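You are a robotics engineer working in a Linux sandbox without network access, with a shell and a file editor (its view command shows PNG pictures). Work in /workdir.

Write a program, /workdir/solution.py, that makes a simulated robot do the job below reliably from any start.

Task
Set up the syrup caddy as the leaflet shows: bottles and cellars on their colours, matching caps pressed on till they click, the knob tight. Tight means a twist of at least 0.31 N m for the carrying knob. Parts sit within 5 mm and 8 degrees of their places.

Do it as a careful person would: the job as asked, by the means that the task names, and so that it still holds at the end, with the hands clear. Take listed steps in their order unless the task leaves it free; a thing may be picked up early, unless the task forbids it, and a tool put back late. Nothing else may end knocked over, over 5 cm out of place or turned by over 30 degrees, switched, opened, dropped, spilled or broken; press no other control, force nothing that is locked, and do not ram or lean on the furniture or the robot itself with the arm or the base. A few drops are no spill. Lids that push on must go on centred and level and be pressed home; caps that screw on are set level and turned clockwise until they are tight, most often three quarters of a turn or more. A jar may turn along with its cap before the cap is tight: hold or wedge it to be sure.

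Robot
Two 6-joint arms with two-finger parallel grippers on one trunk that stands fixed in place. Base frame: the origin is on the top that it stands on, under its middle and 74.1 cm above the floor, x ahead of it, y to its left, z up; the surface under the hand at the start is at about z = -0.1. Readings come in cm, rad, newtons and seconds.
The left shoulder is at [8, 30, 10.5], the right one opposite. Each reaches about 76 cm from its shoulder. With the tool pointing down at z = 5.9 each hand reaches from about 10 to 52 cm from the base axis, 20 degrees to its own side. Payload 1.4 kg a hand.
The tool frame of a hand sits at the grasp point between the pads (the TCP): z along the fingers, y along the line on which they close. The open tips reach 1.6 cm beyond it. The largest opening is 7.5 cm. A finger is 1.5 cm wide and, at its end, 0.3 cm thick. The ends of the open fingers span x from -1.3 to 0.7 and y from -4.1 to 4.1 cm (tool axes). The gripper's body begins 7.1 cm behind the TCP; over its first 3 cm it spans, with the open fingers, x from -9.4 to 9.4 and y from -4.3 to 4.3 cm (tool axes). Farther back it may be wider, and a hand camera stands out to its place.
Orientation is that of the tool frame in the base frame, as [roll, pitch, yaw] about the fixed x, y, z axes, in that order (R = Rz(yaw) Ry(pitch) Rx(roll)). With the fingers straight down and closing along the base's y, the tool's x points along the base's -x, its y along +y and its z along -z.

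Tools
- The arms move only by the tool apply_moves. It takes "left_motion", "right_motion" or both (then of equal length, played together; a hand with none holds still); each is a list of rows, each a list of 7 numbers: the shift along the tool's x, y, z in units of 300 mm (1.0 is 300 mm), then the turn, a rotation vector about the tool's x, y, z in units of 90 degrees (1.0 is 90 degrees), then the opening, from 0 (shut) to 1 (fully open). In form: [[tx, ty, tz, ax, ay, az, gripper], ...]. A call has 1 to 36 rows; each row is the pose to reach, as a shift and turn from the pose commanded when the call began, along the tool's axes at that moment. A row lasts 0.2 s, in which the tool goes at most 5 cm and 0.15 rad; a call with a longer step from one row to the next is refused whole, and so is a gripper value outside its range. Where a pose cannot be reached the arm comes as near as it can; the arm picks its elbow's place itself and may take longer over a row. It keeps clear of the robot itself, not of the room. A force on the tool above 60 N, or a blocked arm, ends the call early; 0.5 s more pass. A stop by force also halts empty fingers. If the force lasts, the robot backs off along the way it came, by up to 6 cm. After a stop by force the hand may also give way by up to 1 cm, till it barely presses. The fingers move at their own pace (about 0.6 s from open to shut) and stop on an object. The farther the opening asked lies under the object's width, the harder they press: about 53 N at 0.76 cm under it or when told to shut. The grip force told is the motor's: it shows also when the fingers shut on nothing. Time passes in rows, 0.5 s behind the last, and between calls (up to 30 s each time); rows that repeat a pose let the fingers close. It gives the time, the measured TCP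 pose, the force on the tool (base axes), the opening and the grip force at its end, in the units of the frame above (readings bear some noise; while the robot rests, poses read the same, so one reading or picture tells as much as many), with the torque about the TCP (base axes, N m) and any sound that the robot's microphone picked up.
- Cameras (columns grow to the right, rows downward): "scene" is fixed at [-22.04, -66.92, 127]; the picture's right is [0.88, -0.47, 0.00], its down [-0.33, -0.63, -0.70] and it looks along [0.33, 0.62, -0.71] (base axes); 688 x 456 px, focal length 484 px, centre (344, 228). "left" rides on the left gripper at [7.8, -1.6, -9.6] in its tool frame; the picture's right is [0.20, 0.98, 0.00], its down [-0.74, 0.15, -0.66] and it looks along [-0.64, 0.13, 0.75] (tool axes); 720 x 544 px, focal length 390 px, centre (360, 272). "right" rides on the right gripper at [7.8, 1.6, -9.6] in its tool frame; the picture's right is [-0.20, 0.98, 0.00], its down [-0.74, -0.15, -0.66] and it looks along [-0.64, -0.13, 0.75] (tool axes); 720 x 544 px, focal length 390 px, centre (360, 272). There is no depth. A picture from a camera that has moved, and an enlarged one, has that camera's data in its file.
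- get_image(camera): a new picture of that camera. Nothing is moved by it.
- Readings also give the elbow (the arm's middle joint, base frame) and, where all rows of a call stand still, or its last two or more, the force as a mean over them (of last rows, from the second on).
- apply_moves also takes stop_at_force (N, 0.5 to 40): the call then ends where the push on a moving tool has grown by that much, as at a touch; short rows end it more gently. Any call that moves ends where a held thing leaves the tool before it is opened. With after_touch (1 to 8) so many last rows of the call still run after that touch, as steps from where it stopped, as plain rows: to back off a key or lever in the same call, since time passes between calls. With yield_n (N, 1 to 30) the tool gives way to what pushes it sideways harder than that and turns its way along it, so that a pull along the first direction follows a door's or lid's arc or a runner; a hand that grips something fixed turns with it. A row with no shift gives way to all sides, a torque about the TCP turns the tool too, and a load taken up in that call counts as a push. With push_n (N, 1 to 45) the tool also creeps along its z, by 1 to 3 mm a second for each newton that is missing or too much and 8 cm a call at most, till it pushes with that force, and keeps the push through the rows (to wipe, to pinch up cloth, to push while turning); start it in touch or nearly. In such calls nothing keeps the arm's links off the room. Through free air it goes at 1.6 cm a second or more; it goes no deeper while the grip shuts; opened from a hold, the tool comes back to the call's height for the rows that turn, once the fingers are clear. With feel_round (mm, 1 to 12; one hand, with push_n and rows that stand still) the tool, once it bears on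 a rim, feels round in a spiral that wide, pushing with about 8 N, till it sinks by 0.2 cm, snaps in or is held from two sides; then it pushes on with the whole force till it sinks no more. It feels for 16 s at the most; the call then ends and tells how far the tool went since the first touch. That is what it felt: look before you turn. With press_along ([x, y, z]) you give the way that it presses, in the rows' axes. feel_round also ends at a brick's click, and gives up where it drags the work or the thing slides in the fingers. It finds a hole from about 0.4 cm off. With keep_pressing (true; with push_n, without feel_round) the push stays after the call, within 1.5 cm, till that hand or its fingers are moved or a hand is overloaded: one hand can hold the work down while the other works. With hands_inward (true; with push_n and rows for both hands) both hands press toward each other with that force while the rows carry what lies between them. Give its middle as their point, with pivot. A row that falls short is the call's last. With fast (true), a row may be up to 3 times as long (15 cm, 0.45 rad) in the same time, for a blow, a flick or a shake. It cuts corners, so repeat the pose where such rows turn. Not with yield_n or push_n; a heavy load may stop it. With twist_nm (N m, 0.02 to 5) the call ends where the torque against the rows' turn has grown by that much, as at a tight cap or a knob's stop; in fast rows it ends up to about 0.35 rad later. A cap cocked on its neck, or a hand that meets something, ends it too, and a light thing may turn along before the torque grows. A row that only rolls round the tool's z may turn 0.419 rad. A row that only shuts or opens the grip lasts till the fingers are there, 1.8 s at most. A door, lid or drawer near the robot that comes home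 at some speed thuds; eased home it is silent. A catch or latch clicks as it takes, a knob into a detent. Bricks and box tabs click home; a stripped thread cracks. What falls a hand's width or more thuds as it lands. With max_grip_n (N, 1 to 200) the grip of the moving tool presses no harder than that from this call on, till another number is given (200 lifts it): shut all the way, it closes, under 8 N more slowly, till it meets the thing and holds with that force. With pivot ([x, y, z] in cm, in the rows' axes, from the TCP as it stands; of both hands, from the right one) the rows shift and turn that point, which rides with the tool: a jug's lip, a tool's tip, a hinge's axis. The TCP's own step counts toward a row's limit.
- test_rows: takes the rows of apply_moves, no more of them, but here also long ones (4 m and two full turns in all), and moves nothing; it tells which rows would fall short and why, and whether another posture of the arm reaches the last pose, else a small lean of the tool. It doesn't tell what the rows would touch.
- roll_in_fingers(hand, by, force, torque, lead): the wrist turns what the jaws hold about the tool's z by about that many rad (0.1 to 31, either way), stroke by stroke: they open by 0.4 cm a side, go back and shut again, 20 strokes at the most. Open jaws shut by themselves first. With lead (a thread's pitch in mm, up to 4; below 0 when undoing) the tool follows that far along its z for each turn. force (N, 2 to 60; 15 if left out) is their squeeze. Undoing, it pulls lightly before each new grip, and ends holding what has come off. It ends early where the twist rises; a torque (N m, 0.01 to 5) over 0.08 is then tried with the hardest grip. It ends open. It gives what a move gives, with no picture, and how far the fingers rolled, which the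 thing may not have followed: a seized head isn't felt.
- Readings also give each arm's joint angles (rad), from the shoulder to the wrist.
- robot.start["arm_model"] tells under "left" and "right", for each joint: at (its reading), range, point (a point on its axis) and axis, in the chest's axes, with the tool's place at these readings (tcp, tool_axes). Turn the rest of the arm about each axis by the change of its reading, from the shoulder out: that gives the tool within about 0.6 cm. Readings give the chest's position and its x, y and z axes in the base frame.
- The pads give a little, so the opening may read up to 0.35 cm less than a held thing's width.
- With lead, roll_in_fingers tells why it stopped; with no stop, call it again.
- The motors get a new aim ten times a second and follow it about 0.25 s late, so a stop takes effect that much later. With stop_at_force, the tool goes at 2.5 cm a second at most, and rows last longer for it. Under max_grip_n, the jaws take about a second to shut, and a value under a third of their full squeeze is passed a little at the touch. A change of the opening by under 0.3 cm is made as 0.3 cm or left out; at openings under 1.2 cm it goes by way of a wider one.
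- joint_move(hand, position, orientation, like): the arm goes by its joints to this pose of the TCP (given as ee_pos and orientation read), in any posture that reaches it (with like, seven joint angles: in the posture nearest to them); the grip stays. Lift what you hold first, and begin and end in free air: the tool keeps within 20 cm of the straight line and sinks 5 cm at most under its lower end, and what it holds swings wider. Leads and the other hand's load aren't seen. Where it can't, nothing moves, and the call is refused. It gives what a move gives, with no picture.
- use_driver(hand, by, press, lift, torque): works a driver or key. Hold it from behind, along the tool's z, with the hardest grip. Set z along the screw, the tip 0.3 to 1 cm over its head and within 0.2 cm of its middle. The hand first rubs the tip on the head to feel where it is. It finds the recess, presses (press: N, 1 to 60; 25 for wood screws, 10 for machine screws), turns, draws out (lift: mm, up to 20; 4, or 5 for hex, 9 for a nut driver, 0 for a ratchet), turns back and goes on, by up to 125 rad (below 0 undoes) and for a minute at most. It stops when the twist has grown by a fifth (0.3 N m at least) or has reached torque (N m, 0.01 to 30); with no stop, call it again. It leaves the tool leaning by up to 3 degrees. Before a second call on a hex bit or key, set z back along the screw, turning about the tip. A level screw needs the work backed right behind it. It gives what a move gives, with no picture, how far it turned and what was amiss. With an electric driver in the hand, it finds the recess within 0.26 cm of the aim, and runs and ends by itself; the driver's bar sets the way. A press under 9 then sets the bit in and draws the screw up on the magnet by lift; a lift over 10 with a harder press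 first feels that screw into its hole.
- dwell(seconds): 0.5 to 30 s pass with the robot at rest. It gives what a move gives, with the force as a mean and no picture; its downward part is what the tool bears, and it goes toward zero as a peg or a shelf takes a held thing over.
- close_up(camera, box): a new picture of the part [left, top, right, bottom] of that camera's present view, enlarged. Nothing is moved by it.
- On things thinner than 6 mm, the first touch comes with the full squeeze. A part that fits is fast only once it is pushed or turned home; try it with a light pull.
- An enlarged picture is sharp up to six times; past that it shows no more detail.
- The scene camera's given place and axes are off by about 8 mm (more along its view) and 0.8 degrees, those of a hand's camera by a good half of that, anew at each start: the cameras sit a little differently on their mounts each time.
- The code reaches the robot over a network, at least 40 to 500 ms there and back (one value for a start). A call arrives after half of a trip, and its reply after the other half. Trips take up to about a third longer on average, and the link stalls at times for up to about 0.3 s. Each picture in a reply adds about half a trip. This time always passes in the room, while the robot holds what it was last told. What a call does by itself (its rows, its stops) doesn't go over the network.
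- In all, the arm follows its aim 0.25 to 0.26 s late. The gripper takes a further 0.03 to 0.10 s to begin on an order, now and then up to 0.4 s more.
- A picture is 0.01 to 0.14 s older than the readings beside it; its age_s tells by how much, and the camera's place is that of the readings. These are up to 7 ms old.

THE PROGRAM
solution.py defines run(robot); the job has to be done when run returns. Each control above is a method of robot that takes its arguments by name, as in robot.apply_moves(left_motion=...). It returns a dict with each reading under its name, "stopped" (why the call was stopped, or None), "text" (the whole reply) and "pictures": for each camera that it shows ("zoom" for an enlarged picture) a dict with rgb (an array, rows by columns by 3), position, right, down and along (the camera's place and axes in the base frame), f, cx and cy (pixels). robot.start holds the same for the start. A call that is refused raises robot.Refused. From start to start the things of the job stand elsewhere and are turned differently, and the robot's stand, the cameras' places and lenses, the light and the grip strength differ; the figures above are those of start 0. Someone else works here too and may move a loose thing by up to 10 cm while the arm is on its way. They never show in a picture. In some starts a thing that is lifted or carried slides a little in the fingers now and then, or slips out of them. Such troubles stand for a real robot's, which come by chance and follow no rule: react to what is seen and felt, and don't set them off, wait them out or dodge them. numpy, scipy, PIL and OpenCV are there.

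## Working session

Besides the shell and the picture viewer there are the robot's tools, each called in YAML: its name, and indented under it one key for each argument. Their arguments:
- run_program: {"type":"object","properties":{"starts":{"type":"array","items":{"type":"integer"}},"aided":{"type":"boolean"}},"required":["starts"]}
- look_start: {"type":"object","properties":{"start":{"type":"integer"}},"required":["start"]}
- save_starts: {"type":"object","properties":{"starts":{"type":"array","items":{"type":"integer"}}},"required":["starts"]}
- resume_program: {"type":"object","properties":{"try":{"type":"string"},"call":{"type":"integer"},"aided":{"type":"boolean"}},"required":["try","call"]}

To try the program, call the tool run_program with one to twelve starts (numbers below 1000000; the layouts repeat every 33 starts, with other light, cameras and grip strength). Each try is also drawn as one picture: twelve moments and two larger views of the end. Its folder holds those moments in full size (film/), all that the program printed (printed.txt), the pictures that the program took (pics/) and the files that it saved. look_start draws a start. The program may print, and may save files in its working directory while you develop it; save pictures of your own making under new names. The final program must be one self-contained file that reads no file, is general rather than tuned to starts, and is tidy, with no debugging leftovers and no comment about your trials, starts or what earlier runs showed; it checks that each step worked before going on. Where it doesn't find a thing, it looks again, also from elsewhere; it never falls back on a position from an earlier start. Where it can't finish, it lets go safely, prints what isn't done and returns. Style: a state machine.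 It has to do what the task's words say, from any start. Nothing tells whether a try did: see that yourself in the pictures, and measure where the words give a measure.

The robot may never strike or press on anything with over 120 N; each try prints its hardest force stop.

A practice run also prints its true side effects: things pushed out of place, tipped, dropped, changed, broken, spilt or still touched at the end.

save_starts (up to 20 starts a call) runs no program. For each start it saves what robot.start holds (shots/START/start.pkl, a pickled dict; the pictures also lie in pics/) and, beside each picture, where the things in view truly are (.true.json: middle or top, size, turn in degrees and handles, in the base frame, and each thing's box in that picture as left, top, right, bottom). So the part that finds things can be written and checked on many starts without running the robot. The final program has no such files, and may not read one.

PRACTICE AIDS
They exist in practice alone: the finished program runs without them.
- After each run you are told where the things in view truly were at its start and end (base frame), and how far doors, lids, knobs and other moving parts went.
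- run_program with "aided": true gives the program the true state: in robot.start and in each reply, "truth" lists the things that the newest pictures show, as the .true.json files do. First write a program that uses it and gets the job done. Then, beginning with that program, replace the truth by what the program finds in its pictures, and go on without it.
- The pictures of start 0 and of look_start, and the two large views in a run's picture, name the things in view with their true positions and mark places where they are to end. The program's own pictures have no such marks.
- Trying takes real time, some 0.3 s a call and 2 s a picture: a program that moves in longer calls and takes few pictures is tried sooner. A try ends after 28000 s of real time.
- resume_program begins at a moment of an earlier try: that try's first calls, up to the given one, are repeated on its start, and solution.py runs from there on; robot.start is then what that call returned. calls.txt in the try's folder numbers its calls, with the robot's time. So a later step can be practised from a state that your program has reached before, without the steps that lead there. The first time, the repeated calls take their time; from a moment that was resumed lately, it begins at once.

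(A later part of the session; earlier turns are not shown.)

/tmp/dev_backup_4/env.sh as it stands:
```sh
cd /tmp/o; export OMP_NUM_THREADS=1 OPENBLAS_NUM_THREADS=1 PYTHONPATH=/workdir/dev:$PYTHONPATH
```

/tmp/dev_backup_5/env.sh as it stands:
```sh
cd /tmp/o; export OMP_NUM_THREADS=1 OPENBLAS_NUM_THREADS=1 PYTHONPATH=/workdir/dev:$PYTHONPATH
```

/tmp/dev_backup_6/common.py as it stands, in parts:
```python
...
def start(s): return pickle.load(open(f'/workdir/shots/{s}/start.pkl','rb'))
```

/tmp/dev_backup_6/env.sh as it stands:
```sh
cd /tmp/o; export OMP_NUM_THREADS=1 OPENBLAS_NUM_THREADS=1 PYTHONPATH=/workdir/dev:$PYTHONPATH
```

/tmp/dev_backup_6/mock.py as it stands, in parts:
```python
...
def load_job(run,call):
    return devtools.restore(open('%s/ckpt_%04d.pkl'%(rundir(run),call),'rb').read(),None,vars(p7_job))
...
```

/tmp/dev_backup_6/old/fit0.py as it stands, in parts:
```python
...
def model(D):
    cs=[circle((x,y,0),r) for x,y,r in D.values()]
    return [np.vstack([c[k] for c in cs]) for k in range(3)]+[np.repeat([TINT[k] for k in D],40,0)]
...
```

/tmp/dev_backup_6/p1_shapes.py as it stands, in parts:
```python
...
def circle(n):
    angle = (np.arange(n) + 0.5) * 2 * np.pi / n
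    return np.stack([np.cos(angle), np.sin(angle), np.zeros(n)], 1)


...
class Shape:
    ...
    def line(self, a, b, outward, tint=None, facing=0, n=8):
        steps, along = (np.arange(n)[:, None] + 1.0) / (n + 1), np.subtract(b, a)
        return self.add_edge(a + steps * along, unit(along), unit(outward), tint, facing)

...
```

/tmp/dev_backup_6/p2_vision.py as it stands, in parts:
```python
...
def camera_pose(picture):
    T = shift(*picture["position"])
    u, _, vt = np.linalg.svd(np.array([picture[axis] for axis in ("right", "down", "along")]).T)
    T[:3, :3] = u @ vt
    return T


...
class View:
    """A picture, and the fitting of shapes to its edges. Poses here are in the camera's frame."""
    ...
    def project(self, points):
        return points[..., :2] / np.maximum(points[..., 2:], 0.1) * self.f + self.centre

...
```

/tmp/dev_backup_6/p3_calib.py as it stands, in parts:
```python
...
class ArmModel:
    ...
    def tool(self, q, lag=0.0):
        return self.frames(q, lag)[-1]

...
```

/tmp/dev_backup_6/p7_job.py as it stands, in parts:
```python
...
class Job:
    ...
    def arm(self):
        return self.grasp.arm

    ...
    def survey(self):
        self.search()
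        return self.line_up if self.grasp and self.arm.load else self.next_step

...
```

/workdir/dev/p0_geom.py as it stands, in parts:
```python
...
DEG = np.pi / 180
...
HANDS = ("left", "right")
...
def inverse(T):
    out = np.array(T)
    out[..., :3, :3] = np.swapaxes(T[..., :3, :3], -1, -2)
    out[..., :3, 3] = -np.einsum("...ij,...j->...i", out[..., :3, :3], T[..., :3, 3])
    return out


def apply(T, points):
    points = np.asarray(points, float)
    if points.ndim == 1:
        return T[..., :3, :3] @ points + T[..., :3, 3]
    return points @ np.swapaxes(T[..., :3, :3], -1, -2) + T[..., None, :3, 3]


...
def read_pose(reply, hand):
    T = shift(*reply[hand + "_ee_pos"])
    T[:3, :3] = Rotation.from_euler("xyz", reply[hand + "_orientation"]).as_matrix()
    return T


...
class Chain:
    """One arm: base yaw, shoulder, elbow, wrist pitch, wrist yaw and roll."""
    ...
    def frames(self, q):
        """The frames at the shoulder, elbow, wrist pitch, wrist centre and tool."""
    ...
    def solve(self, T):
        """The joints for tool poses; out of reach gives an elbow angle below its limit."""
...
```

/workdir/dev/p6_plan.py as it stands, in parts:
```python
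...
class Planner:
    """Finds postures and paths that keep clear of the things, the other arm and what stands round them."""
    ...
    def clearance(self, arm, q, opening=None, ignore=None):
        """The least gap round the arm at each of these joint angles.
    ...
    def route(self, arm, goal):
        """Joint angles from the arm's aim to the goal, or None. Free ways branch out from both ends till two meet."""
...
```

View /workdir/pics/m.png

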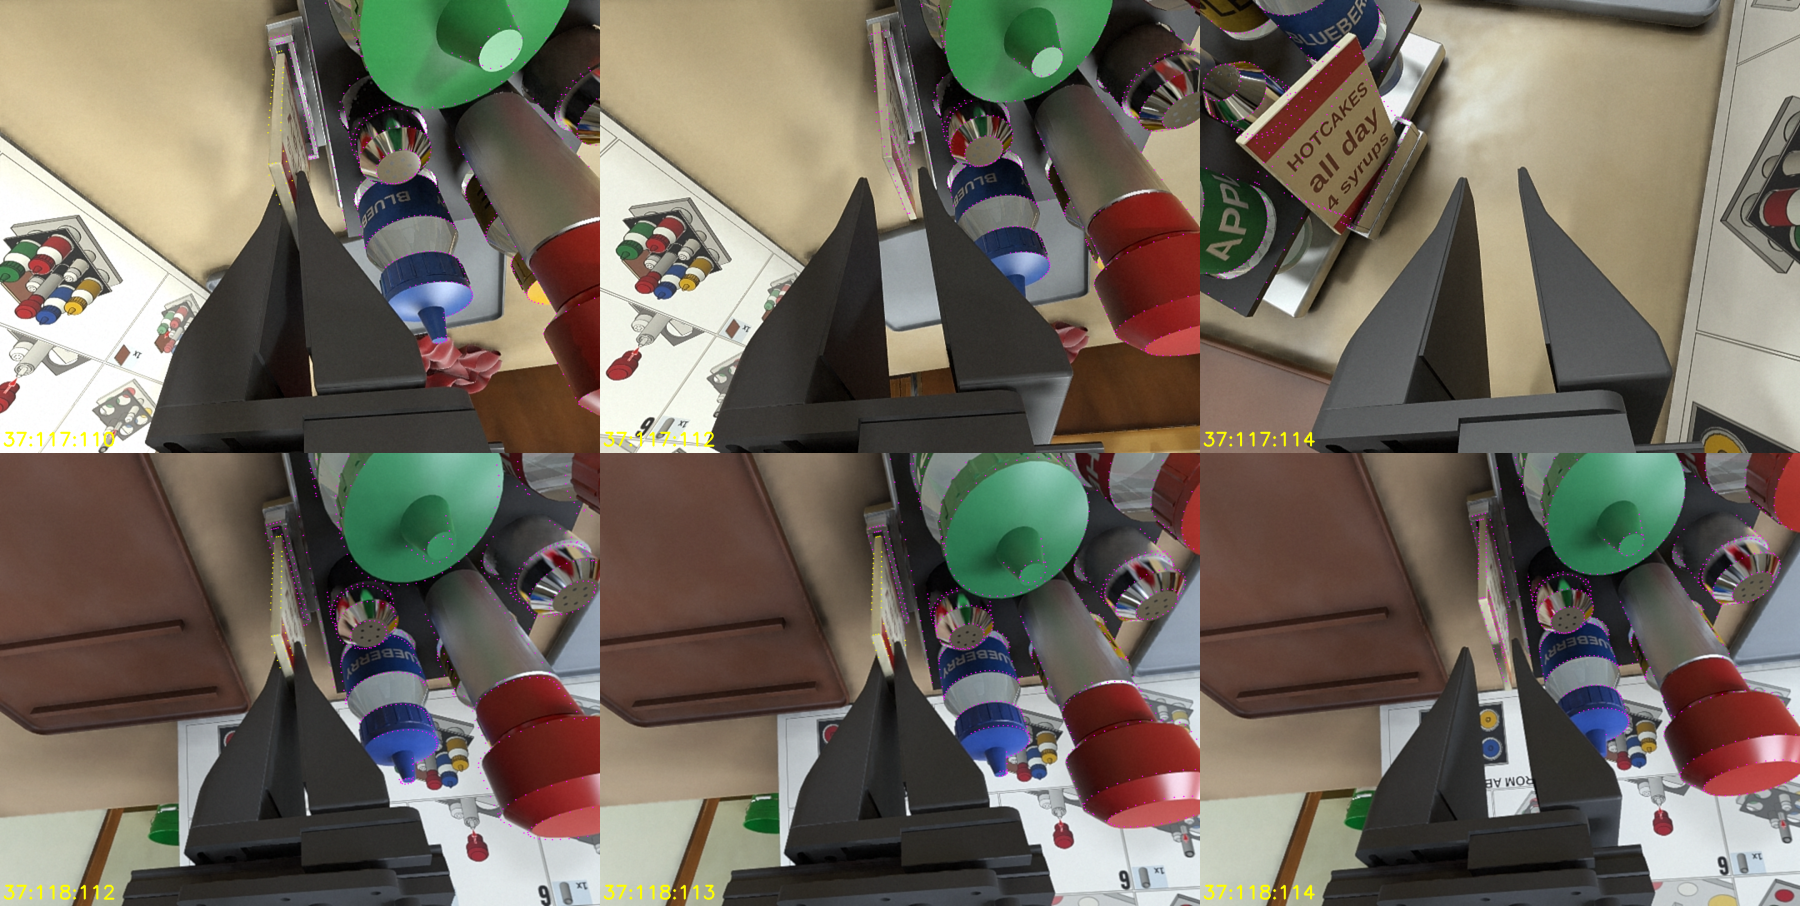

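```bash
cd /workdir/dev; sed -n '/===== insert short/,$p' ../runs/037_start114/trace.txt | cut -c1-220 | head -24; echo; grep -v "stroke\|settle\|  at \|shot \|centre 1" ../runs/037_start100/trace.txt | sed -n '/===== screw knob/,$p' | cut -c1-230 | head -150
```

```text
[68|191|46] ===== insert short spacer
[68|191|46]    settle [0.03 0.21 2.1 ] [-0.01 -0.31  0.02 -0.07  0.01 -0.27]
[69|193|46]    settle [-0.05 -0.01  0.04] [-0.02 -0.22  0.01 -0.06 -0.08  0.11]
[70|194|46]    settle [ 0.07 -0.01  0.04] [-0.09 -0.18  0.06 -0.01 -0.3  -0.22]
[72|197|46] peck 0 [0. 0.] [-0.06 -0.02  0.39] [ 0.09 -0.07 -0.45] [ 1.7 -0.5  0.9]
[73|200|46]    heard ['stopped in row 8 (left hand): the held thing left the tool; the commanded pose is now the measured one']
[73|200|46] TROUBLE insert stopped in row 8 (left hand): the held thing left the tool; the commanded pose is now the measured one [  36.2    5.7    0.9 -126.     0. ]
[73|200|46] ===== recover short spacer
[75|203|46] ===== survey short spacer
[75|203|46] memory 327.12
[75|203|46] toppled short spacer []
[79|213|46] shot 25 left
[82|223|47] shot 26 left
[84|228|47] shot 27 left
[84|228|49] find short spacer [(0.0, [35.9, -24.5]), (0.1, [53.1, -3.9]), (0.0, [53.6, -9.0]), (0.09, [53.0, -6.9]), (0.08, [56.3, -6.9]), (0.11, [59.2, -8.3]), (0.07, [57.8, 4.1]), (0.17, [54.1, 7.3]), (0.11, [53.5, -4.
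[84|228|61] toppled short spacer [(0.42, [34.0, 15.3, 1.9], [-0.1, 1.0, -0.0]), (0.37, [33.6, 18.1, 2.2], [0.1, -1.0, 0.0]), (0.37, [37.6, 6.4, 1.4], [-0.5, -0.8, -0.0]), (0.34, [37.5, 5.3, 1.9], [-1.0, -0.0, 0.0]), (0.2
[86|247|61] shot 28 left
[89|256|62] shot 29 left
[91|261|63] shot 30 left
[91|261|65] find short spacer [(0.21, [53.5, -3.9]), (0.17, [53.8, -9.2]), (0.0, [35.9, -24.5]), (0.0, [27.9, 25.5]), (0.12, [53.0, -7.0]), (0.15, [57.6, -9.5]), (0.0, [40.1, 30.2]), (0.13, [55.9, -6.6]), (0.19, [53.8, -
[91|261|91] toppled short spacer [(0.55, [35.5, 0.2, 1.2], [0.7, 0.7, -0.2]), (0.38, [34.5, 15.3, 1.8], [-0.0, 1.0, -0.1]), (0.38, [35.3, 0.3, 1.4], [0.6, 0.7, -0.2]), (0.35, [26.4, -11.3, 1.9], [-1.0, -0.0, -0.0]), (0.3
[95|299|91] shot 31 right
[97|305|91] shot 32 right
[100|314|92] shot 33 right

[176|364|64] ===== screw knob
[294|580|66]    heard ["right hand out of reach, approached as far as the arm can: row 1 (row 1: the arm can't take that pose from this posture; short by 0.0 cm and 0.07 rad)"]
[303|593|66]    heard ["right hand out of reach, approached as far as the arm can: row 1 (row 1: the arm can't take that pose from this posture; short by 0.0 cm and 0.07 rad)"]
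[310|606|66]    heard ["right hand out of reach, approached as far as the arm can: row 1 (row 1: the arm can't take that pose from this posture; short by 0.0 cm and 0.07 rad)"]
[317|618|66]    heard ["right hand out of reach, approached as far as the arm can: row 1 (row 1: the arm can't take that pose from this posture; short by 0.0 cm and 0.07 rad)"]
[333|643|66]    heard ["right hand out of reach, approached as far as the arm can: row 1 (row 1: the arm can't take that pose from this posture; short by 0.0 cm and 0.07 rad)"]
[365|694|66] centre 93 0.71 [ 0.03 -0.03] [-0.84  0.63] 0.03 [21.26  6.    0.   -3.    0.  ]
[388|731|66] centre 88 0.80 [ 0.05 -0.01] [-0.8  0.6] -0.02 [21.36  6.    0.   -3.    0.  ]
[402|750|67] centre 88 0.75 [0.01 0.03] [-0.8   0.82] -0.05 [21.36  6.    0.   -3.    0.  ]
[404|753|67] ===== tighten knob
[405|756|67] tighten 3.00 0.22 [-0.07 -0.99 -1.45] [-1.8 -1.6 12.4] [4.45 3.52 3.77] 3.38
[409|760|67] centre 89 0.79 [ 0.01 -0.01] [-0.81  0.95] -0.03 [21.36  6.    0.   -3.    0.  ]
[411|762|67] ===== screw knob
[417|769|67] centre 88 0.77 [-0.   -0.07] [-0.8   0.78] -0.03 [21.36  6.    0.   -3.    0.  ]
[419|771|67] ===== tighten knob
[420|775|67] tighten 3.00 0.29 [-0.03 -0.94 -1.47] [-1.7 -0.1 12.5] [4.67 3.06 4.48] 3.46
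[424|778|67] centre 92 0.74 [-0.01  0.07] [-0.81  1.21] -0.06 [21.36  6.    0.   -3.    0.  ]
[427|786|67] tighten 3.00 0.41 [-0.21 -1.56 -1.77] [-2.3 -0.7 22.9] [6.08 3.74 4.87] 3.45
[431|790|67] centre 87 0.70 [0.   0.01] [-0.79  1.15] -0.02 [21.36  6.    0.   -3.    0.  ]
[434|799|67] tighten 3.00 0.37 [-0.32 -1.6  -2.32] [-2.3  1.  32.2] [8.56 3.95 5.1 ] 3.46
[438|805|67] centre 88 0.73 [ 0.02 -0.01] [-0.79  0.84] -0.02 [21.36  6.    0.   -3.    0.  ]
[441|809|67] tighten 3.00 0.27 [ 0.08 -0.94 -1.43] [-1.  -1.5  1. ] [2.48 2.86 4.07] 3.46
[445|812|67] centre 88 0.72 [-0.03  0.01] [-0.78  0.99] -0.02 [21.36  6.    0.   -3.    0.  ]
[447|814|67] TROUBLE tighten the knob took only 0.20 N m [21.4  5.9 13.1 38.   0. ]
[447|814|67] ===== recover knob
[449|816|68] ===== survey knob
[449|816|68] memory 412.34
[455|832|69] renewed caddy [0.42 0.16 0.06] 0.84
[455|832|69] renewed guide plate [0.38 0.15 0.12] 0.82
[457|837|75] find caddy [(0.93, [21.7, 6.0])]
[457|837|75] assembly [21.74  6.01] -3.25 [21.36  6.    0.   -3.    0.  ]
[457|837|76] renewed caddy [0.33 0.15 0.03] 0.84
[457|837|76] renewed guide plate [0.34 0.16 0.08] 0.84
[457|837|76] ===== next_step knob
[457|837|76] ===== pick knob
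[457|837|77] grasp left rank 0 score -0.21 tilt 12 take -0.10 set -0.07 slide 0.0 False
[459|846|77] hover (113, 0.8761061946902655) [-0.   -0.01 -0.02  0.   -0.    0.  ]
[459|846|77] review [] 448 0.86
[461|850|77] gripped 3.45 3.60 28.30 [ 0.01  0.07 -0.07]
[461|850|77] ===== screw knob
[469|859|77] ===== tighten knob
[470|862|78] tighten 3.00 0.18 [-0.17  0.02 -0.23] [-0.3  0.8 12.1] [ 2.75 -0.09  2.47] 3.48
[471|863|78] tighten 6.00 0.64 [-0.15  0.02 -0.23] [-2.  -0.8 11.6] [2.57 0.35 5.05] 3.48
[472|864|78] tighten 9.00 0.84 [-0.2  -0.07 -0.22] [-1.3 -2.  11.2] [2.57 0.59 6.39] 3.48
[473|866|78] ===== release knob
[482|885|85] find caddy [(0.94, [21.7, 6.1])]
[482|885|85] assembly [21.65  6.07] -3.25 [21.36  6.    0.   -3.    0.  ]
[482|885|86] ===== check knob
[483|885|86] follow (551, 1.03, array([-0.08,  0.08, -0.03,  0.04,  0.1 ,  0.06])) (551, 1.03, array([-0.08,  0.08, -0.04,  0.05,  0.11,  0.06]))
[483|885|87] check (93, 0.9139784946236559) [ 0.   -0.01 -0.01] 0.30 [21.4  5.9 13.1 28.   0. ] [21.36  6.    0.   -3.    0.  ]
[483|885|87] review [] 544 0.88
[483|885|87] ===== next_step knob
[483|885|87] ===== pick green bottle
[483|885|88] grasp left rank 0 score -0.31 tilt 12 take -0.02 set -0.26 slide 0.0 False
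[485|896|88] hover (102, 0.9368191721132897) [-0.01  0.11  0.05 -0.    0.   -0.  ]
[485|896|88] review [] 0 0
[488|901|88] gripped 4.52 4.60 27.90 [-0.1   0.   -0.15]
[489|902|88]    heard ['stopped in row 5 (left hand): the held thing left the tool; the commanded pose is now the measured one']
[489|902|88] TROUBLE pick stopped in row 5 (left hand): the held thing left the tool; the commanded pose is now the measured one [ 28.6  37.7   0.4 -85.    0. ]
[489|902|88] ===== recover green bottle
[491|905|88] ===== survey green bottle
[491|905|88] memory 412.34
[491|905|88] toppled green bottle []
[500|923|90] renewed red bottle [ 0.08 -0.36 -0.  ] 0.94
[500|923|91] find green bottle [(0.86, [29.2, 37.7])]
[500|923|91] ===== next_step green bottle
[500|923|91] ===== pick blue bottle
[500|923|92] grasp left rank 0 score -0.28 tilt 8 take -0.10 set -0.15 slide 0.0 False
[502|928|93] renewed yellow bottle [-0.28 -0.11 -0.11] 0.92
[502|928|93] renewed blue bottle [-0.32 -0.13 -0.09] 0.99
[502|928|93] hover (100, 0.9888888888888889) [ 0.11  0.06 -0.02 -0.    0.    0.  ]
[502|928|93] review [] 157 0.66
[505|933|93] gripped 4.49 4.60 28.20 [-0.05  0.04 -0.2 ]
[506|935|93] ===== line_up blue bottle
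[508|942|94] in hand (92, 0.99, array([-0.02, -0.02, -0.05,  0.08, -0.2 , -0.02])) (91, 0.99, array([-0.02, -0.02, -0.05,  0.09, -0.23, -0.05])) [ 15.6   9.4   5.1 174.    1. ]
[508|942|94] follow (207, 0.89, array([ 0.  , -0.07,  0.04,  0.02, -0.06, -0.02])) (207, 0.89, array([ 0.01, -0.08,  0.03, -0.  , -0.08, -0.08]))
[508|942|94] review [] 129 0.88
[509|942|95] in hand (91, 1.01, array([ 0.  , -0.  , -0.  , -0.01, -0.01, -0.  ])) (91, 0.95, array([ 0.  , -0.  , -0.  ,  0.01, -0.01, -0.  ])) [ 15.6   9.4   5.1 174.    1. ]
[509|942|95] follow (207, 0.9, array([-0.  , -0.06,  0.03, -0.02, -0.  , -0.01])) (207, 0.91, array([-0.  , -0.06,  0.03, -0.04, -0.01, -0.04]))
[509|942|95] review [] 116 0.91
[509|942|95] ===== insert blue bottle
[512|948|95] peck 0 [0. 0.] [-0.02  0.04  0.25] [ 0.06  0.05 -0.7 ] [-0.3 -0.5 -0.3]
[513|949|95] down 0.00 [-0.02  0.    0.11] [-0.8 -0.2  0.1]
[513|949|95] ===== release blue bottle
[515|952|95] ===== check blue bottle
[516|952|96] follow (293, 0.84, array([ 0.02, -0.04,  0.03, -0.02, -0.05, -0.2 ])) (293, 0.84, array([ 0.02, -0.06,  0.03, -0.1 , -0.05, -0.36]))
[516|952|96] check (100, 0.8333333333333333) [0.03 0.06 0.04] 0.26 [ 15.7   9.4   1.2 174.    0. ] [21.36  6.    0.   -3.    0.  ]
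[516|952|96] review [] 220 0.87
[516|952|96] ===== next_step blue bottle
[516|952|96] ===== pick red bottle
[516|952|97] grasp left rank 0 score -0.32 tilt 8 take -0.21 set -0.07 slide 0.0 False
[518|958|97] hover (100, 0.9777777777777777) [ 0.07  0.09  0.01 -0.    0.    0.  ]
[518|958|97] review [] 47 0.62
[521|964|97] gripped 4.49 4.60 28.30 [ 0.01 -0.08 -0.19]
[522|966|98] ===== line_up red bottle
[524|971|99] in hand (91, 0.95, array([-0.06, -0.02, -0.09,  0.22, -0.35, -0.05])) (91, 0.95, array([-0.06, -0.02, -0.09,  0.21, -0.37, -0.15])) [ 27.3   2.7   5.5 -31.    0. ]
[524|971|99] follow (149, 0.6, array([-0.14, -0.07, -0.04, -0.04,  0.16, -0.23])) (143, 0.84, array([-0.13, -0.05, -0.08, -0.01,  0.16, -0.45]))
[524|971|99] review [] 107 0.87
[526|973|100] in hand (91, 0.9, array([-0.  , -0.  ,  0.  ,  0.06, -0.08, -0.01])) (91, 0.9, array([-0.  , -0.  , -0.  ,  0.06, -0.09, -0.04])) [ 27.1   2.5   4.8 -31.    1. ]
[526|973|100] follow (163, 0.77, array([-0.01,  0.01, -0.03, -0.02,  0.08, -0.12])) (165, 0.74, array([-0.01,  0.03, -0.03,  0.02,  0.07, -0.29]))
[526|973|100] review [] 104 0.88
[526|973|100] ===== insert red bottle
[528|977|100] peck 0 [0. 0.] [0.04 0.   0.43] [-0.09 -0.01 -0.81] [ 0.5 -0.9  0.1]
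[529|978|100] down 0.00 [-0.05 -0.03  0.15] [-0.1 -2.   2.6]
[529|978|100] ===== release red bottle
[531|980|100] ===== check red bottle
[532|980|101] follow (252, 0.68, array([-0.1 ,  0.04, -0.01,  0.09,  0.25, -0.23])) (251, 0.68, array([-0.11,  0.08,  0.02,  0.05, -0.09, -0.74]))
[532|980|101] check (100, 0.8666666666666667) [-0.05 -0.02  0.09] 0.67 [ 27.    2.6   1.2 -31.    0. ] [21.36  6.    0.   -3.    0.  ]
[532|980|101] review [] 214 0.87
[532|980|101] ===== next_step red bottle
[532|980|101] ===== pick yellow bottle
[532|980|103] grasp left rank 0 score -0.20 tilt 8 take -0.02 set -0.15 slide 0.0 False
[534|986|103] hover (100, 0.9777777777777777) [-0.06  0.05  0.01 -0.   -0.   -0.  ]
[534|986|103] review [] 0 0
[537|991|103] gripped 4.52 4.60 28.80 [ 0.01  0.01 -0.11]
[538|993|103] ===== line_up yellow bottle
[540|1000|104] in hand (90, 1.01, array([-0.1 ,  0.03, -0.03,  0.15, -0.02, -0.05])) (91, 1.0, array([-0.1 ,  0.03, -0.03,  0.15, -0.05, -0.09])) [ 15.2   3.2   4.9 138.    1. ]
[540|1000|104] follow (167, 0.69, array([-0.03, -0.1 ,  0.05, -0.04, -0.13,  0.01])) (163, 0.75, array([-0.02, -0.13,  0.07, -0.21, -0.2 ,  0.03]))
[540|1000|104] review [] 125 0.76
[541|1000|105] in hand (92, 1.01, array([ 0.  , -0.  , -0.  ,  0.01,  0.01,  0.04])) (91, 1.01, array([-0.  , -0.  , -0.  ,  0.01,  0.  , -0.01])) [ 15.2   3.2   4.9 138.    1. ]
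[541|1000|105] follow (159, 0.85, array([-0.03, -0.06,  0.03, -0.08, -0.01,  0.07])) (159, 0.87, array([-0.04, -0.08,  0.03, -0.14,  0.  ,  0.07]))
[541|1000|105] review [] 95 0.79
[541|1000|105] ===== insert yellow bottle
[543|1004|105] peck 0 [0. 0.] [-0.05 -0.01  0.39] [-0.01 -0.   -0.49] [-0.2  0.   0.7]
[544|1005|105] down 0.00 [0.04 0.03 0.17] [ 0.1 -0.2  0.7]
[544|1005|105] ===== release yellow bottle
[546|1008|105] ===== check yellow bottle
[547|1008|106] follow (249, 0.57, array([ 0.05,  0.02,  0.09, -0.09,  0.12, -0.14])) (244, 0.78, array([ 0.09, -0.08,  0.09, -0.43, -0.01, -1.27]))
[547|1008|106] SLID
[547|1008|106] check (100, 0.8666666666666667) [-0.02 -0.03  0.06] 0.74 [ 15.2   3.4   1.2 138.    0. ] [21.36  6.    0.   -3.    0.  ]
[547|1008|106] review [] 168 0.84
[547|1008|106] ===== next_step yellow bottle
[547|1008|106] ===== pick green bottle
[547|1008|108] grasp left rank 1 score -0.64 tilt 4 take -0.00 set -0.03 slide 0.0 False
[549|1017|108] hover (100, 0.8333333333333333) [-0.07  0.02  0.02 -0.   -0.   -0.  ]
[549|1017|108] review [('green cap', 84, 0.02)] 0 0
[549|1017|108] TROUBLE pick things are not where they were [ 28.6  37.7   0.4 -85.    0. ]
[549|1017|108] ===== recover green bottle
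[551|1019|108] ===== survey green bottle
[551|1019|108] memory 412.34
[551|1019|108] toppled green cap []
[552|1025|109]    heard ['the left forearm leant on something, up to 35 N', 'hardest press of base, trunk or arm so far: 34 N']
[553|1027|109]    heard ['the left forearm leant on something, up to 47 N', 'hardest press of base, trunk or arm so far: 47 N', 'stopped in row 5 (left hand): the arm was blocked; the commanded pose is now the measured one']
[554|1030|109]    heard ['the left forearm leant on something, up to 10 N', 'hardest press of base, trunk or arm so far: 47 N']
[554|1030|109] TROUBLE survey stopped in row 5 (left hand): the arm was blocked; the commanded pose is now the measured one [ 28.6  37.7   0.4 -85.    0. ]
[554|1030|109] ===== recover green bottle
[554|1030|109] ===== survey green bottle
[554|1030|109] memory 412.34
[554|1030|109] toppled green cap []
[555|1036|109]    heard ['the left forearm leant on something, up to 9 N', 'hardest press of base, trunk or arm so far: 47 N']
```

```bash
cd /workdir/dev; T=../runs/037_start100/trace.txt; grep "grasp" $T | sed -n 6p; awk -F'[|[]' '$2>=282 && $2<=312' $T | cut -c1-200; echo; awk -F'[|[]' '$2>=555 && $2<=620' $T | grep -v "settle\|  at \|follow"| cut -c1-200; sed -n '292,296p;552,556p' ../runs/037_start100/calls.txt | cut -c1-300
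```

```text
[158|335|63] grasp right rank 0 score -0.45 tilt 16 take -0.19 set -0.16 slide 0.0 False
[282|558|65] stroke True 0.26 [-0.01 -0.04  0.21] 0.03 [-1.1 -0.7  1.9] 3.47
[286|566|65] stroke True 0.24 [ 0.05 -0.11  0.26] 0.03 [-1.3  0.6  2.9] 3.47
[290|573|65] stroke True 0.22 [-0.03 -0.08  0.28] 0.01 [0.  2.3 5.5] 3.46
[291|575|65] stroke True 0.22 [-0.04 -0.06  0.27] 0.05 [0.9 0.9 4.5] 3.46
[292|576|65] stroke True 0.22 [-0.01 -0.09  0.26] 0.04 [-0.2  0.3  5.1] 3.46
[293|578|65] stroke True 0.22 [ 0.02 -0.09  0.26] -0.02 [ 0.  -0.4  4. ] 3.46
[294|580|66]    heard ["right hand out of reach, approached as far as the arm can: row 1 (row 1: the arm can't take that pose from this posture; short by 0.0 cm and 0.07 rad)"]
[296|582|66] shot 59 right
[296|582|66] centre 121 0.76 [0.02 0.02] [0.31 0.66] -0.03 [21.16  6.    0.   -3.    0.  ]
[299|586|66] stroke True 0.20 [-0.12 -0.63 -1.28] 0.01 [-0.2  1.6  4.6] 3.41
[300|588|66] stroke True 0.20 [-0.28 -0.57 -1.3 ] -0.02 [-0.8  2.6  7.6] 3.41
[301|590|66] stroke True 0.20 [-0.37 -0.53 -1.33] 0.05 [-1.4  2.3  6.2] 3.41
[302|591|66] stroke True 0.20 [-0.49 -0.45 -1.32] 0.08 [-1.   1.2  5.9] 3.41
[303|593|66]    heard ["right hand out of reach, approached as far as the arm can: row 1 (row 1: the arm can't take that pose from this posture; short by 0.0 cm and 0.07 rad)"]
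[306|599|66] stroke True 0.18 [-0.07 -0.91 -1.19] 0.07 [-1.5  1.5  2.7] 3.39
[307|601|66] stroke True 0.18 [-0.25 -0.88 -1.17] 0.06 [-0.7  3.7  7.1] 3.39
[308|602|66] stroke True 0.18 [-0.47 -0.74 -1.2 ] 0.06 [-3.   0.3  2.7] 3.39
[309|604|66] stroke True 0.18 [-0.66 -0.6  -1.2 ] 0.07 [-2.7  1.1  4.5] 3.38
[310|606|66]    heard ["right hand out of reach, approached as far as the arm can: row 1 (row 1: the arm can't take that pose from this posture; short by 0.0 cm and 0.07 rad)"]

[555|1036|109]    heard ['the left forearm leant on something, up to 9 N', 'hardest press of base, trunk or arm so far: 47 N']
[556|1037|109]    heard ['hardest press of base, trunk or arm so far: 47 N']
[557|1038|109]    heard ['hardest press of base, trunk or arm so far: 47 N']
[558|1040|109]    heard ['hardest press of base, trunk or arm so far: 47 N']
[559|1040|109] shot 97 left
[560|1045|110]    heard ['hardest press of base, trunk or arm so far: 47 N']
[561|1045|110] shot 98 left
[562|1051|110]    heard ['hardest press of base, trunk or arm so far: 47 N']
[563|1052|110]    heard ['hardest press of base, trunk or arm so far: 47 N']
[564|1052|110] shot 99 left
[564|1052|111] find green cap [(0.81, [31.7, 26.7])]
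[564|1052|112] ===== next_step green bottle
[564|1052|112] ===== pick green bottle
[564|1052|114] grasp left rank 1 score -0.64 tilt 4 take -0.01 set -0.03 slide 0.0 False
[565|1058|114]    heard ['hardest press of base, trunk or arm so far: 47 N']
[566|1058|114] shot 100 left
[566|1058|114] hover (100, 0.8444444444444444) [-0.02  0.03  0.02 -0.   -0.   -0.  ]
[566|1058|114] review [] 0 0
[567|1059|114]    heard ['hardest press of base, trunk or arm so far: 47 N']
[568|1061|114]    heard ['hardest press of base, trunk or arm so far: 47 N']
[568|1061|114] gripped 2.76 2.95 27.50 [ 0.04 -0.04  0.03]
[569|1063|114]    heard ['hardest press of base, trunk or arm so far: 47 N']
[569|1063|114] ===== line_up green bottle
[570|1066|114]    heard ['hardest press of base, trunk or arm so far: 47 N']
[571|1066|114] shot 101 left
[571|1066|114] in hand (81, 0.97, array([-0.01, -0.04, -0.08, -0.56, -0.01,  0.04])) (83, 0.99, array([ 0.  , -0.05, -0.09, -0.58, -0.05,  0.19])) [  27.6    8.6    5.1 -121.     1. ]
[571|1066|115] review [('red bottle', 46, 0.12), ('knob', 65, 0.0)] 111 0.05
[572|1068|115]    heard ['hardest press of base, trunk or arm so far: 47 N']
[573|1070|115]    heard ['hardest press of base, trunk or arm so far: 47 N']
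[574|1070|115] shot 102 left
[574|1070|115] in hand (83, 0.98, array([ 0.01, -0.01, -0.01, -0.06, -0.04,  0.04])) (81, 0.96, array([ 0.  , -0.01, -0.01, -0.05, -0.03,  0.02])) [  27.5    8.5    4.8 -121.     1. ]
[574|1070|115] review [('red bottle', 49, 0.14), ('knob', 53, 0.0)] 102 0.07
[574|1070|115] ===== insert green bottle
[575|1072|116]    heard ['hardest press of base, trunk or arm so far: 47 N']
[576|1073|116]    heard ['hardest press of base, trunk or arm so far: 47 N']
[577|1075|116]    heard ['hardest press of base, trunk or arm so far: 47 N']
[578|1076|116]    heard ['hardest press of base, trunk or arm so far: 47 N']
[578|1076|116] peck 0 [0. 0.] [ 0.01 -0.12  0.45] [-0.03  0.1  -0.81] [ 1.2 -1.7  0.8]
[579|1077|116]    heard ['hardest press of base, trunk or arm so far: 47 N']
[579|1077|116] down 0.00 [-0.07  0.05 -0.2 ] [ 1.  -0.4  0. ]
[579|1077|116] ===== release green bottle
[580|1078|116]    heard ['hardest press of base, trunk or arm so far: 47 N']
[581|1080|116]    heard ['hardest press of base, trunk or arm so far: 47 N']
[581|1080|116] ===== check green bottle
[582|1080|116] shot 103 left
[582|1080|116] check (100, 0.47777777777777775) [0. 0. 0.] 0.00 [  27.5    8.5    0.  -121.     0. ] [14.46  4.69  0.   27.    0.  ]
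[582|1080|116] review [('red bottle', 39, 0.09), ('green bottle', 100, 0.48), ('knob', 83, 0.0)] 222 0.23
[582|1080|116] TROUBLE check the caddy is not where it was [  27.5    8.5    0.  -121.     0. ]
[582|1080|116] ===== recover green bottle
[583|1081|116]    heard ['hardest press of base, trunk or arm so far: 47 N']
[584|1082|116]    heard ['hardest press of base, trunk or arm so far: 47 N']
[584|1082|116] ===== survey green bottle
[584|1082|116] memory 412.34
[585|1088|119]    heard ['hardest press of base, trunk or arm so far: 47 N']
[586|1088|119] shot 104 left
[587|1094|120]    heard ['hardest press of base, trunk or arm so far: 47 N']
[588|1096|120]    heard ['hardest press of base, trunk or arm so far: 47 N']
[589|1096|120] shot 105 left
[590|1101|120]    heard ['hardest press of base, trunk or arm so far: 47 N']
[591|1101|120] shot 106 left
[591|1101|121] renewed green bottle [-0.04  0.6  -0.19] 0.65
[591|1101|132] find caddy [(0.46, [14.6, 4.9]), (0.0, [24.2, 7.3]), (0.0, [21.8, 4.2]), (0.25, [14.8, 2.9]), (0.24, [14.8, 6.1]), (0.0, [24.8, 5.9]), (0.0, [22.5, 11.2]), (0.0, [12.8, 8.3])]
[592|1115|132]    heard ['hardest press of base, trunk or arm so far: 47 N']
[593|1115|132] shot 107 left
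[593|1115|132] renewed green bottle [-0.04 -0.51 -0.11] 0.63
[594|1119|133]    heard ['hardest press of base, trunk or arm so far: 47 N']
[595|1119|133] shot 108 left
[596|1125|134]    heard ['hardest press of base, trunk or arm so far: 47 N']
[597|1125|134] shot 109 left
[597|1125|150] find caddy [(0.52, [14.7, 4.7]), (0.1, [15.8, 0.7]), (0.0, [24.5, 6.9]), (0.25, [14.8, 5.8]), (0.0, [21.6, 4.0]), (0.16, [15.7, 4.3]), (0.0, [15.8, 15.8]), (0.0, [27.4, 19.5])]
[598|1145|151]    heard ['hardest press of base, trunk or arm so far: 47 N']
[599|1145|151] shot 110 left
[599|1145|151] renewed green bottle [ 0.09  0.6  -0.25] 0.60
[600|1152|152]    heard ['hardest press of base, trunk or arm so far: 47 N']
[601|1153|152]    heard ['hardest press of base, trunk or arm so far: 47 N']
[602|1153|152] shot 111 left
[603|1158|152]    heard ['hardest press of base, trunk or arm so far: 47 N']
[604|1158|153] shot 112 left
[604|1158|174] find caddy [(0.51, [14.7, 4.8]), (0.0, [28.9, 33.1]), (0.0, [24.5, 7.1]), (0.3, [14.7, 5.9]), (0.22, [15.6, 0.7]), (0.0, [27.6, 26.1]), (0.0, [21.6, 4.0]), (0.06, [27.6, 33.3])]
[605|1183|174]    heard ['hardest press of base, trunk or arm so far: 47 N']
[606|1183|174] shot 113 left
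[607|1186|175]    heard ['hardest press of base, trunk or arm so far: 47 N']
[608|1186|175] shot 114 left
[609|1193|176]    heard ['hardest press of base, trunk or arm so far: 47 N']
[610|1194|176]    heard ['hardest press of base, trunk or arm so far: 47 N']
[611|1194|176] shot 115 left
[611|1194|201] find caddy [(0.53, [14.6, 4.8]), (0.37, [14.7, 6.0]), (0.03, [24.9, 7.1]), (0.04, [28.8, 32.7]), (0.22, [15.7, 0.5]), (0.0, [27.4, 27.8]), (0.0, [18.2, 33.4]), (0.0, [21.9, 4.4])]
[611|1194|201] TROUBLE survey the caddy was not found again [  27.5    8.5    0.  -121.     0. ]
[611|1194|201] ===== recover green bottle
[611|1194|201] ===== survey green bottle
[611|1194|201] memory 412.34
[612|1221|201]    heard ['hardest press of base, trunk or arm so far: 47 N']
[613|1221|201] shot 116 left
[614|1227|202]    heard ['hardest press of base, trunk or arm so far: 47 N']
[615|1229|202]    heard ['hardest press of base, trunk or arm so far: 47 N']
[616|1229|202] shot 117 left
[616|1229|202] renewed green bottle [ 0.47  0.29 -0.04] 0.63
[617|1235|203]    heard ['hardest press of base, trunk or arm so far: 47 N']
[618|1235|203] shot 118 left
[618|1235|203] renewed green bottle [-0.26  0.25 -0.11] 0.60
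[618|1235|215] find caddy [(0.53, [14.8, 4.8]), (0.2, [15.0, 6.0]), (0.0, [24.5, 6.4]), (0.11, [14.8, 4.0]), (0.08, [24.8, 10.2]), (0.0, [18.5, 8.5]), (0.0, [23.5, 5.2]), (0.0, [15.8, 16.3])]
[619|1253|216]    heard ['hardest press of base, trunk or arm so far: 47 N']
[620|1254|216]    heard ['hardest press of base, trunk or arm so far: 47 N']
292 576.5 s apply_moves
293 578.1 s apply_moves
294 579.5 s apply_moves
295 582.4 s apply_moves
296 582.5 s get_image
552 1024.8 s apply_moves
553 1026.7 s apply_moves
554 1030.4 s apply_moves
555 1035.5 s apply_moves
556 1037.2 s apply_moves
```

View /workdir/runs/037_start100/film.png

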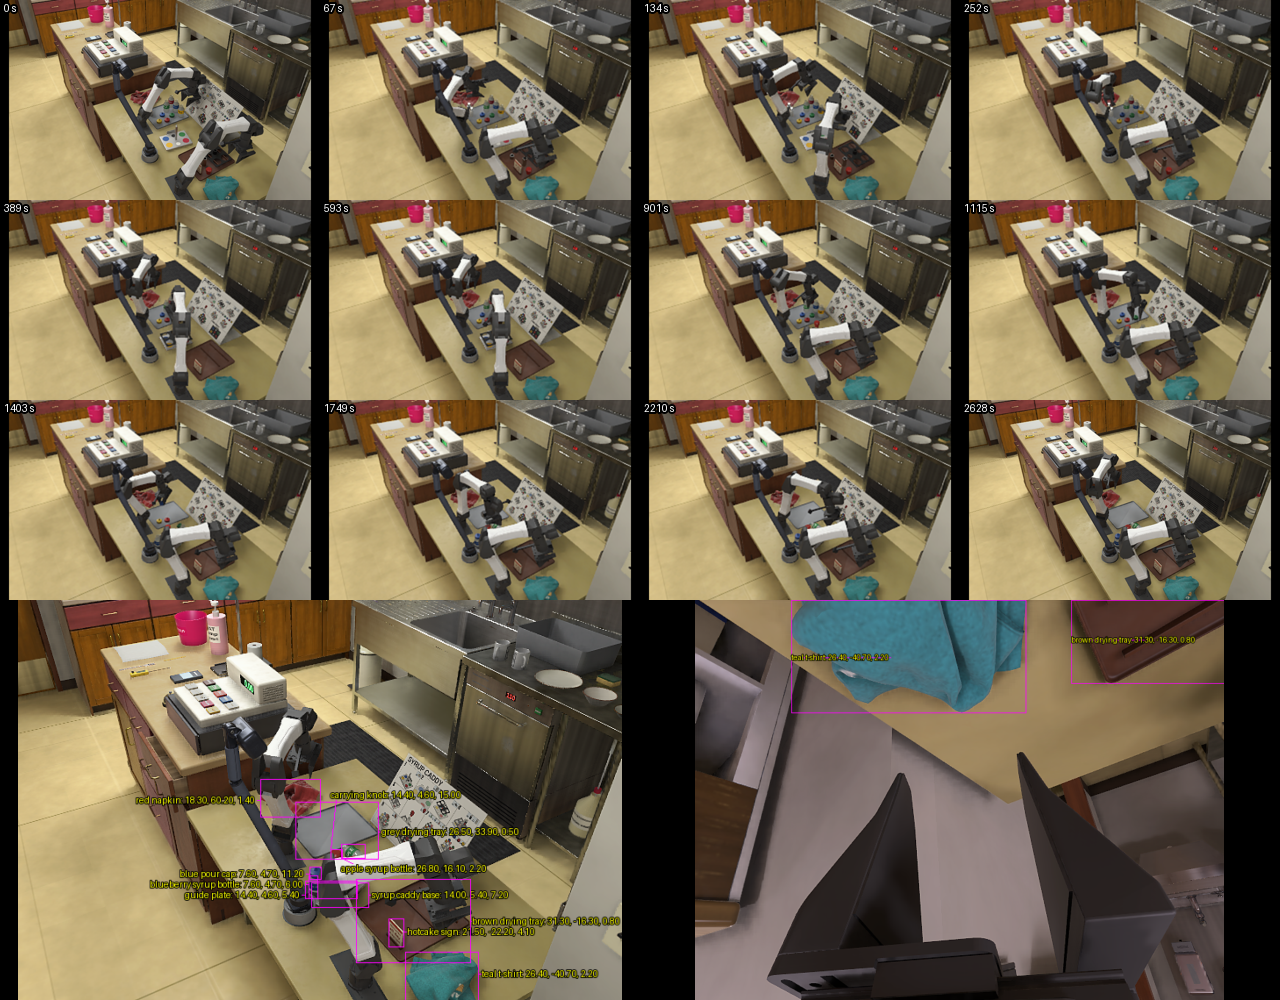

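```bash
cd /workdir/dev; . env.sh; cat > /tmp/o/b.py <<'E'
from mock import *
job,_=load_job('37:100',554); P=job.planner; arm=job.arms[0]
q=P.barred[arm][0]; print(q/DEG,[f[:3,3] for f in arm.model.frames(q)],arm.model.tool(q), P.clearance(arm,q[None]),arm.aim/DEG)
print('right',job.arms[1].aim/DEG,[f[:3,3] for f in job.arms[1].model.frames(job.arms[1].aim)])
print(P.walls)
job,_=load_job('37:100',551); P=job.planner; arm=job.arms[0]; print(arm.aim/DEG)
class Stop(Exception): pass
def tt(self,arm,goal):
    path=self.route(arm,goal); print(arm.hand,goal/DEG)
    if path is None: return False
    fr=arm.model.frames(path)
    print(np.c_[path/DEG,self.clearance(arm,path),fr[1][:,:3,3],fr[2][:,:3,3],fr[4][:,:3,3]][::3].round(0)); raise Stop
Planner.try_travel=tt
try: job.survey()
except Stop: pass
E
python b.py
```

```text
[-87.97 -14.28 139.9   71.98 -47.52  49.89] [array([ 8.77, 28.27,  9.94]), array([ 8.35, 34.62, 35.56]), array([ 9.23, 11.2 , 26.24]), array([ 9.18, 14.19, 19.46]), array([23.42, 20.83, 12.46])] [[ 0.52  0.46  0.72 23.42]
 [ 0.36 -0.88  0.3  20.83]
 [ 0.77  0.1  -0.63 12.46]
 [ 0.    0.    0.    1.  ]] [-0.02] [-76.32  -9.47 139.3   78.74 -40.5   44.99]
right [-20.94 -24.17 102.62  76.57  -0.41  -1.09] [array([  9.07, -30.73,  10.29]), array([ -1.24, -26.84,  34.28]), array([ 19.91, -35.18,  45.21]), array([ 22.51, -36.16,  38.35]), array([ 24.68, -36.6 ,  21.29])]
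[[-0.94 -0.11  0.34 42.47]
 [-0.81 -0.48  0.34 53.42]
 [ 0.   -1.    0.   58.24]
 [ 0.    1.    0.   48.  ]]
[ 19.69  -6.37 102.29  73.7   -0.52   2.94]
[551|1019|0] toppled green cap []
left [-88.68  -9.75 144.51  79.37 -45.97  50.48]
[[ 20.  -6. 102.  74.  -1.   3.   4.   8.  30.  36.  31.  38.  40.  29.  38.  15.]
 [ 13.  -7. 104.  74.  -2.   6.   3.   8.  30.  36.  32.  36.  39.  29.  36.  15.]
 [  6.  -7. 105.  75.  -4.   8.   3.   7.  30.  36.  32.  33.  39.  28.  34.  15.]
 [ -0.  -8. 107.  75.  -7.  11.   3.   7.  30.  36.  32.  30.  38.  28.  33.  14.]
 [ -6.  -8. 110.  75. -10.  14.   2.   7.  30.  36.  32.  28.  37.  27.  32.  14.]
 [-12.  -8. 112.  76. -12.  17.   3.   7.  31.  36.  32.  25.  36.  26.  31.  13.]
 [-19.  -8. 115.  76. -15.  19.   4.   7.  31.  36.  31.  23.  35.  26.  30.  13.]
 [-25.  -8. 118.  76. -18.  22.   4.   7.  31.  36.  30.  20.  34.  25.  30.  12.]
 [-31.  -8. 120.  76. -20.  25.   4.   7.  31.  36.  29.  18.  33.  24.  29.  12.]
 [-37.  -9. 123.  77. -23.  28.   4.   7.  31.  36.  27.  16.  32.  24.  29.  12.]
 [-43.  -9. 125.  77. -26.  30.   4.   7.  32.  36.  25.  15.  31.  24.  29.  12.]
 [-50.  -9. 128.  77. -29.  33.   4.   7.  32.  36.  23.  13.  29.  23.  28.  12.]
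 [-56.  -9. 131.  78. -31.  36.   4.   7.  32.  36.  21.  12.  28.  23.  28.  12.]
 [-62.  -9. 133.  78. -34.  39.   4.   8.  32.  36.  19.  11.  27.  23.  27.  12.]
 [-68.  -9. 136.  78. -37.  41.   3.   8.  32.  36.  16.  11.  26.  23.  27.  12.]
 [-74.  -9. 138.  79. -40.  44.   3.   8.  32.  36.  14.  10.  25.  23.  26.  12.]
 [-80. -10. 141.  79. -42.  47.   3.   8.  32.  36.  12.  10.  24.  23.  25.  12.]
 [-87. -10. 144.  79. -45.  50.   2.   8.  33.  36.  10.  11.  23.  23.  24.  12.]]
```

```bash
cd /workdir/dev; . env.sh; cat > /tmp/o/b2.py <<'E'
from mock import *
ims=[]
for n in (0,7,18):
    s=start(n); pic=s['pictures']['scene']; K=5
    im=cv2.resize(pic['rgb'][...,::-1],None,fx=K,fy=K,interpolation=cv2.INTER_CUBIC); v=View(pic); C=inverse(camera_pose(pic))
    for h in HANDS:
        ch=Chain(s,h); q=ch.solve(read_pose(s,h)); fr=ch.frames(q)
        P=lambda p:tuple(((v.project(apply(C,p))+.5)*K).astype(int).tolist())
        for a,b in zip(fr,fr[1:]): cv2.line(im,P(a[:3,3]),P(b[:3,3]),(0,255,0),1)
        c=fr[3][:3,3]
        for d in range(-10,11,2): cv2.circle(im,P(c+d*fr[3][:3,0]),2,(0,0,255) if d>0 else (255,0,0),-1)
        u,w=P(c); ims.append(np.pad(im,((400,400),(400,400),(0,0)))[w+100:w+700,u+100:u+700])
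    if n==0: print(s['arm_model']['left'],ch.tool,ch.wrist,fr[3])
cv2.imwrite('/workdir/pics/m.png',np.vstack([np.hstack(ims[0::2]),np.hstack(ims[1::2])]))
E
python b2.py
```

```text
{'at': [0.0075, 0.44174, 0.0, 1.29224, 1.42436, 1.56521, 0.00646], 'range': [[-2.58309, 3.01942], [-1.53589, 2.05949], [0.0, 0.0], [0.03491, 3.05433], [-1.53589, 1.53589], [0.03491, 3.10669], [-2.05949, 2.05949]], 'point': [[6.0, 30.0, -4.09], [8.0, 29.98, 0.0], [8.0, 29.98, 0.0], [19.29, 29.9, 23.87], [44.44, 29.71, 25.81], [48.26, 29.68, 18.34], [44.25, 29.69, 14.88]], 'axis': [[0.0, 0.0, -1.0], [0.0075, 1.0, 0.0], [0.0, 0.0, 0.0], [0.0075, 1.0, 0.0], [0.0075, 1.0, 0.0], [0.9998, -0.0075, -0.0168], [0.0168, 0.0054, 0.9998]], 'slides': [False, False, False, False, False, False, False], 'tcp': [39.63, 29.63, 1.85], 'tool_axes': [[-0.9999, 0.0011, 0.0168], [0.001, 1.0, -0.0054], [-0.0168, -0.0054, -0.9998]]} [ 4.4   0.   16.64] 7.400715999999997 [[ -1.    -0.01  -0.02  44.68]
 [ -0.01   1.     0.01 -29.72]
 [  0.02   0.01  -1.    29.25]
 [  0.     0.     0.     1.  ]]
```

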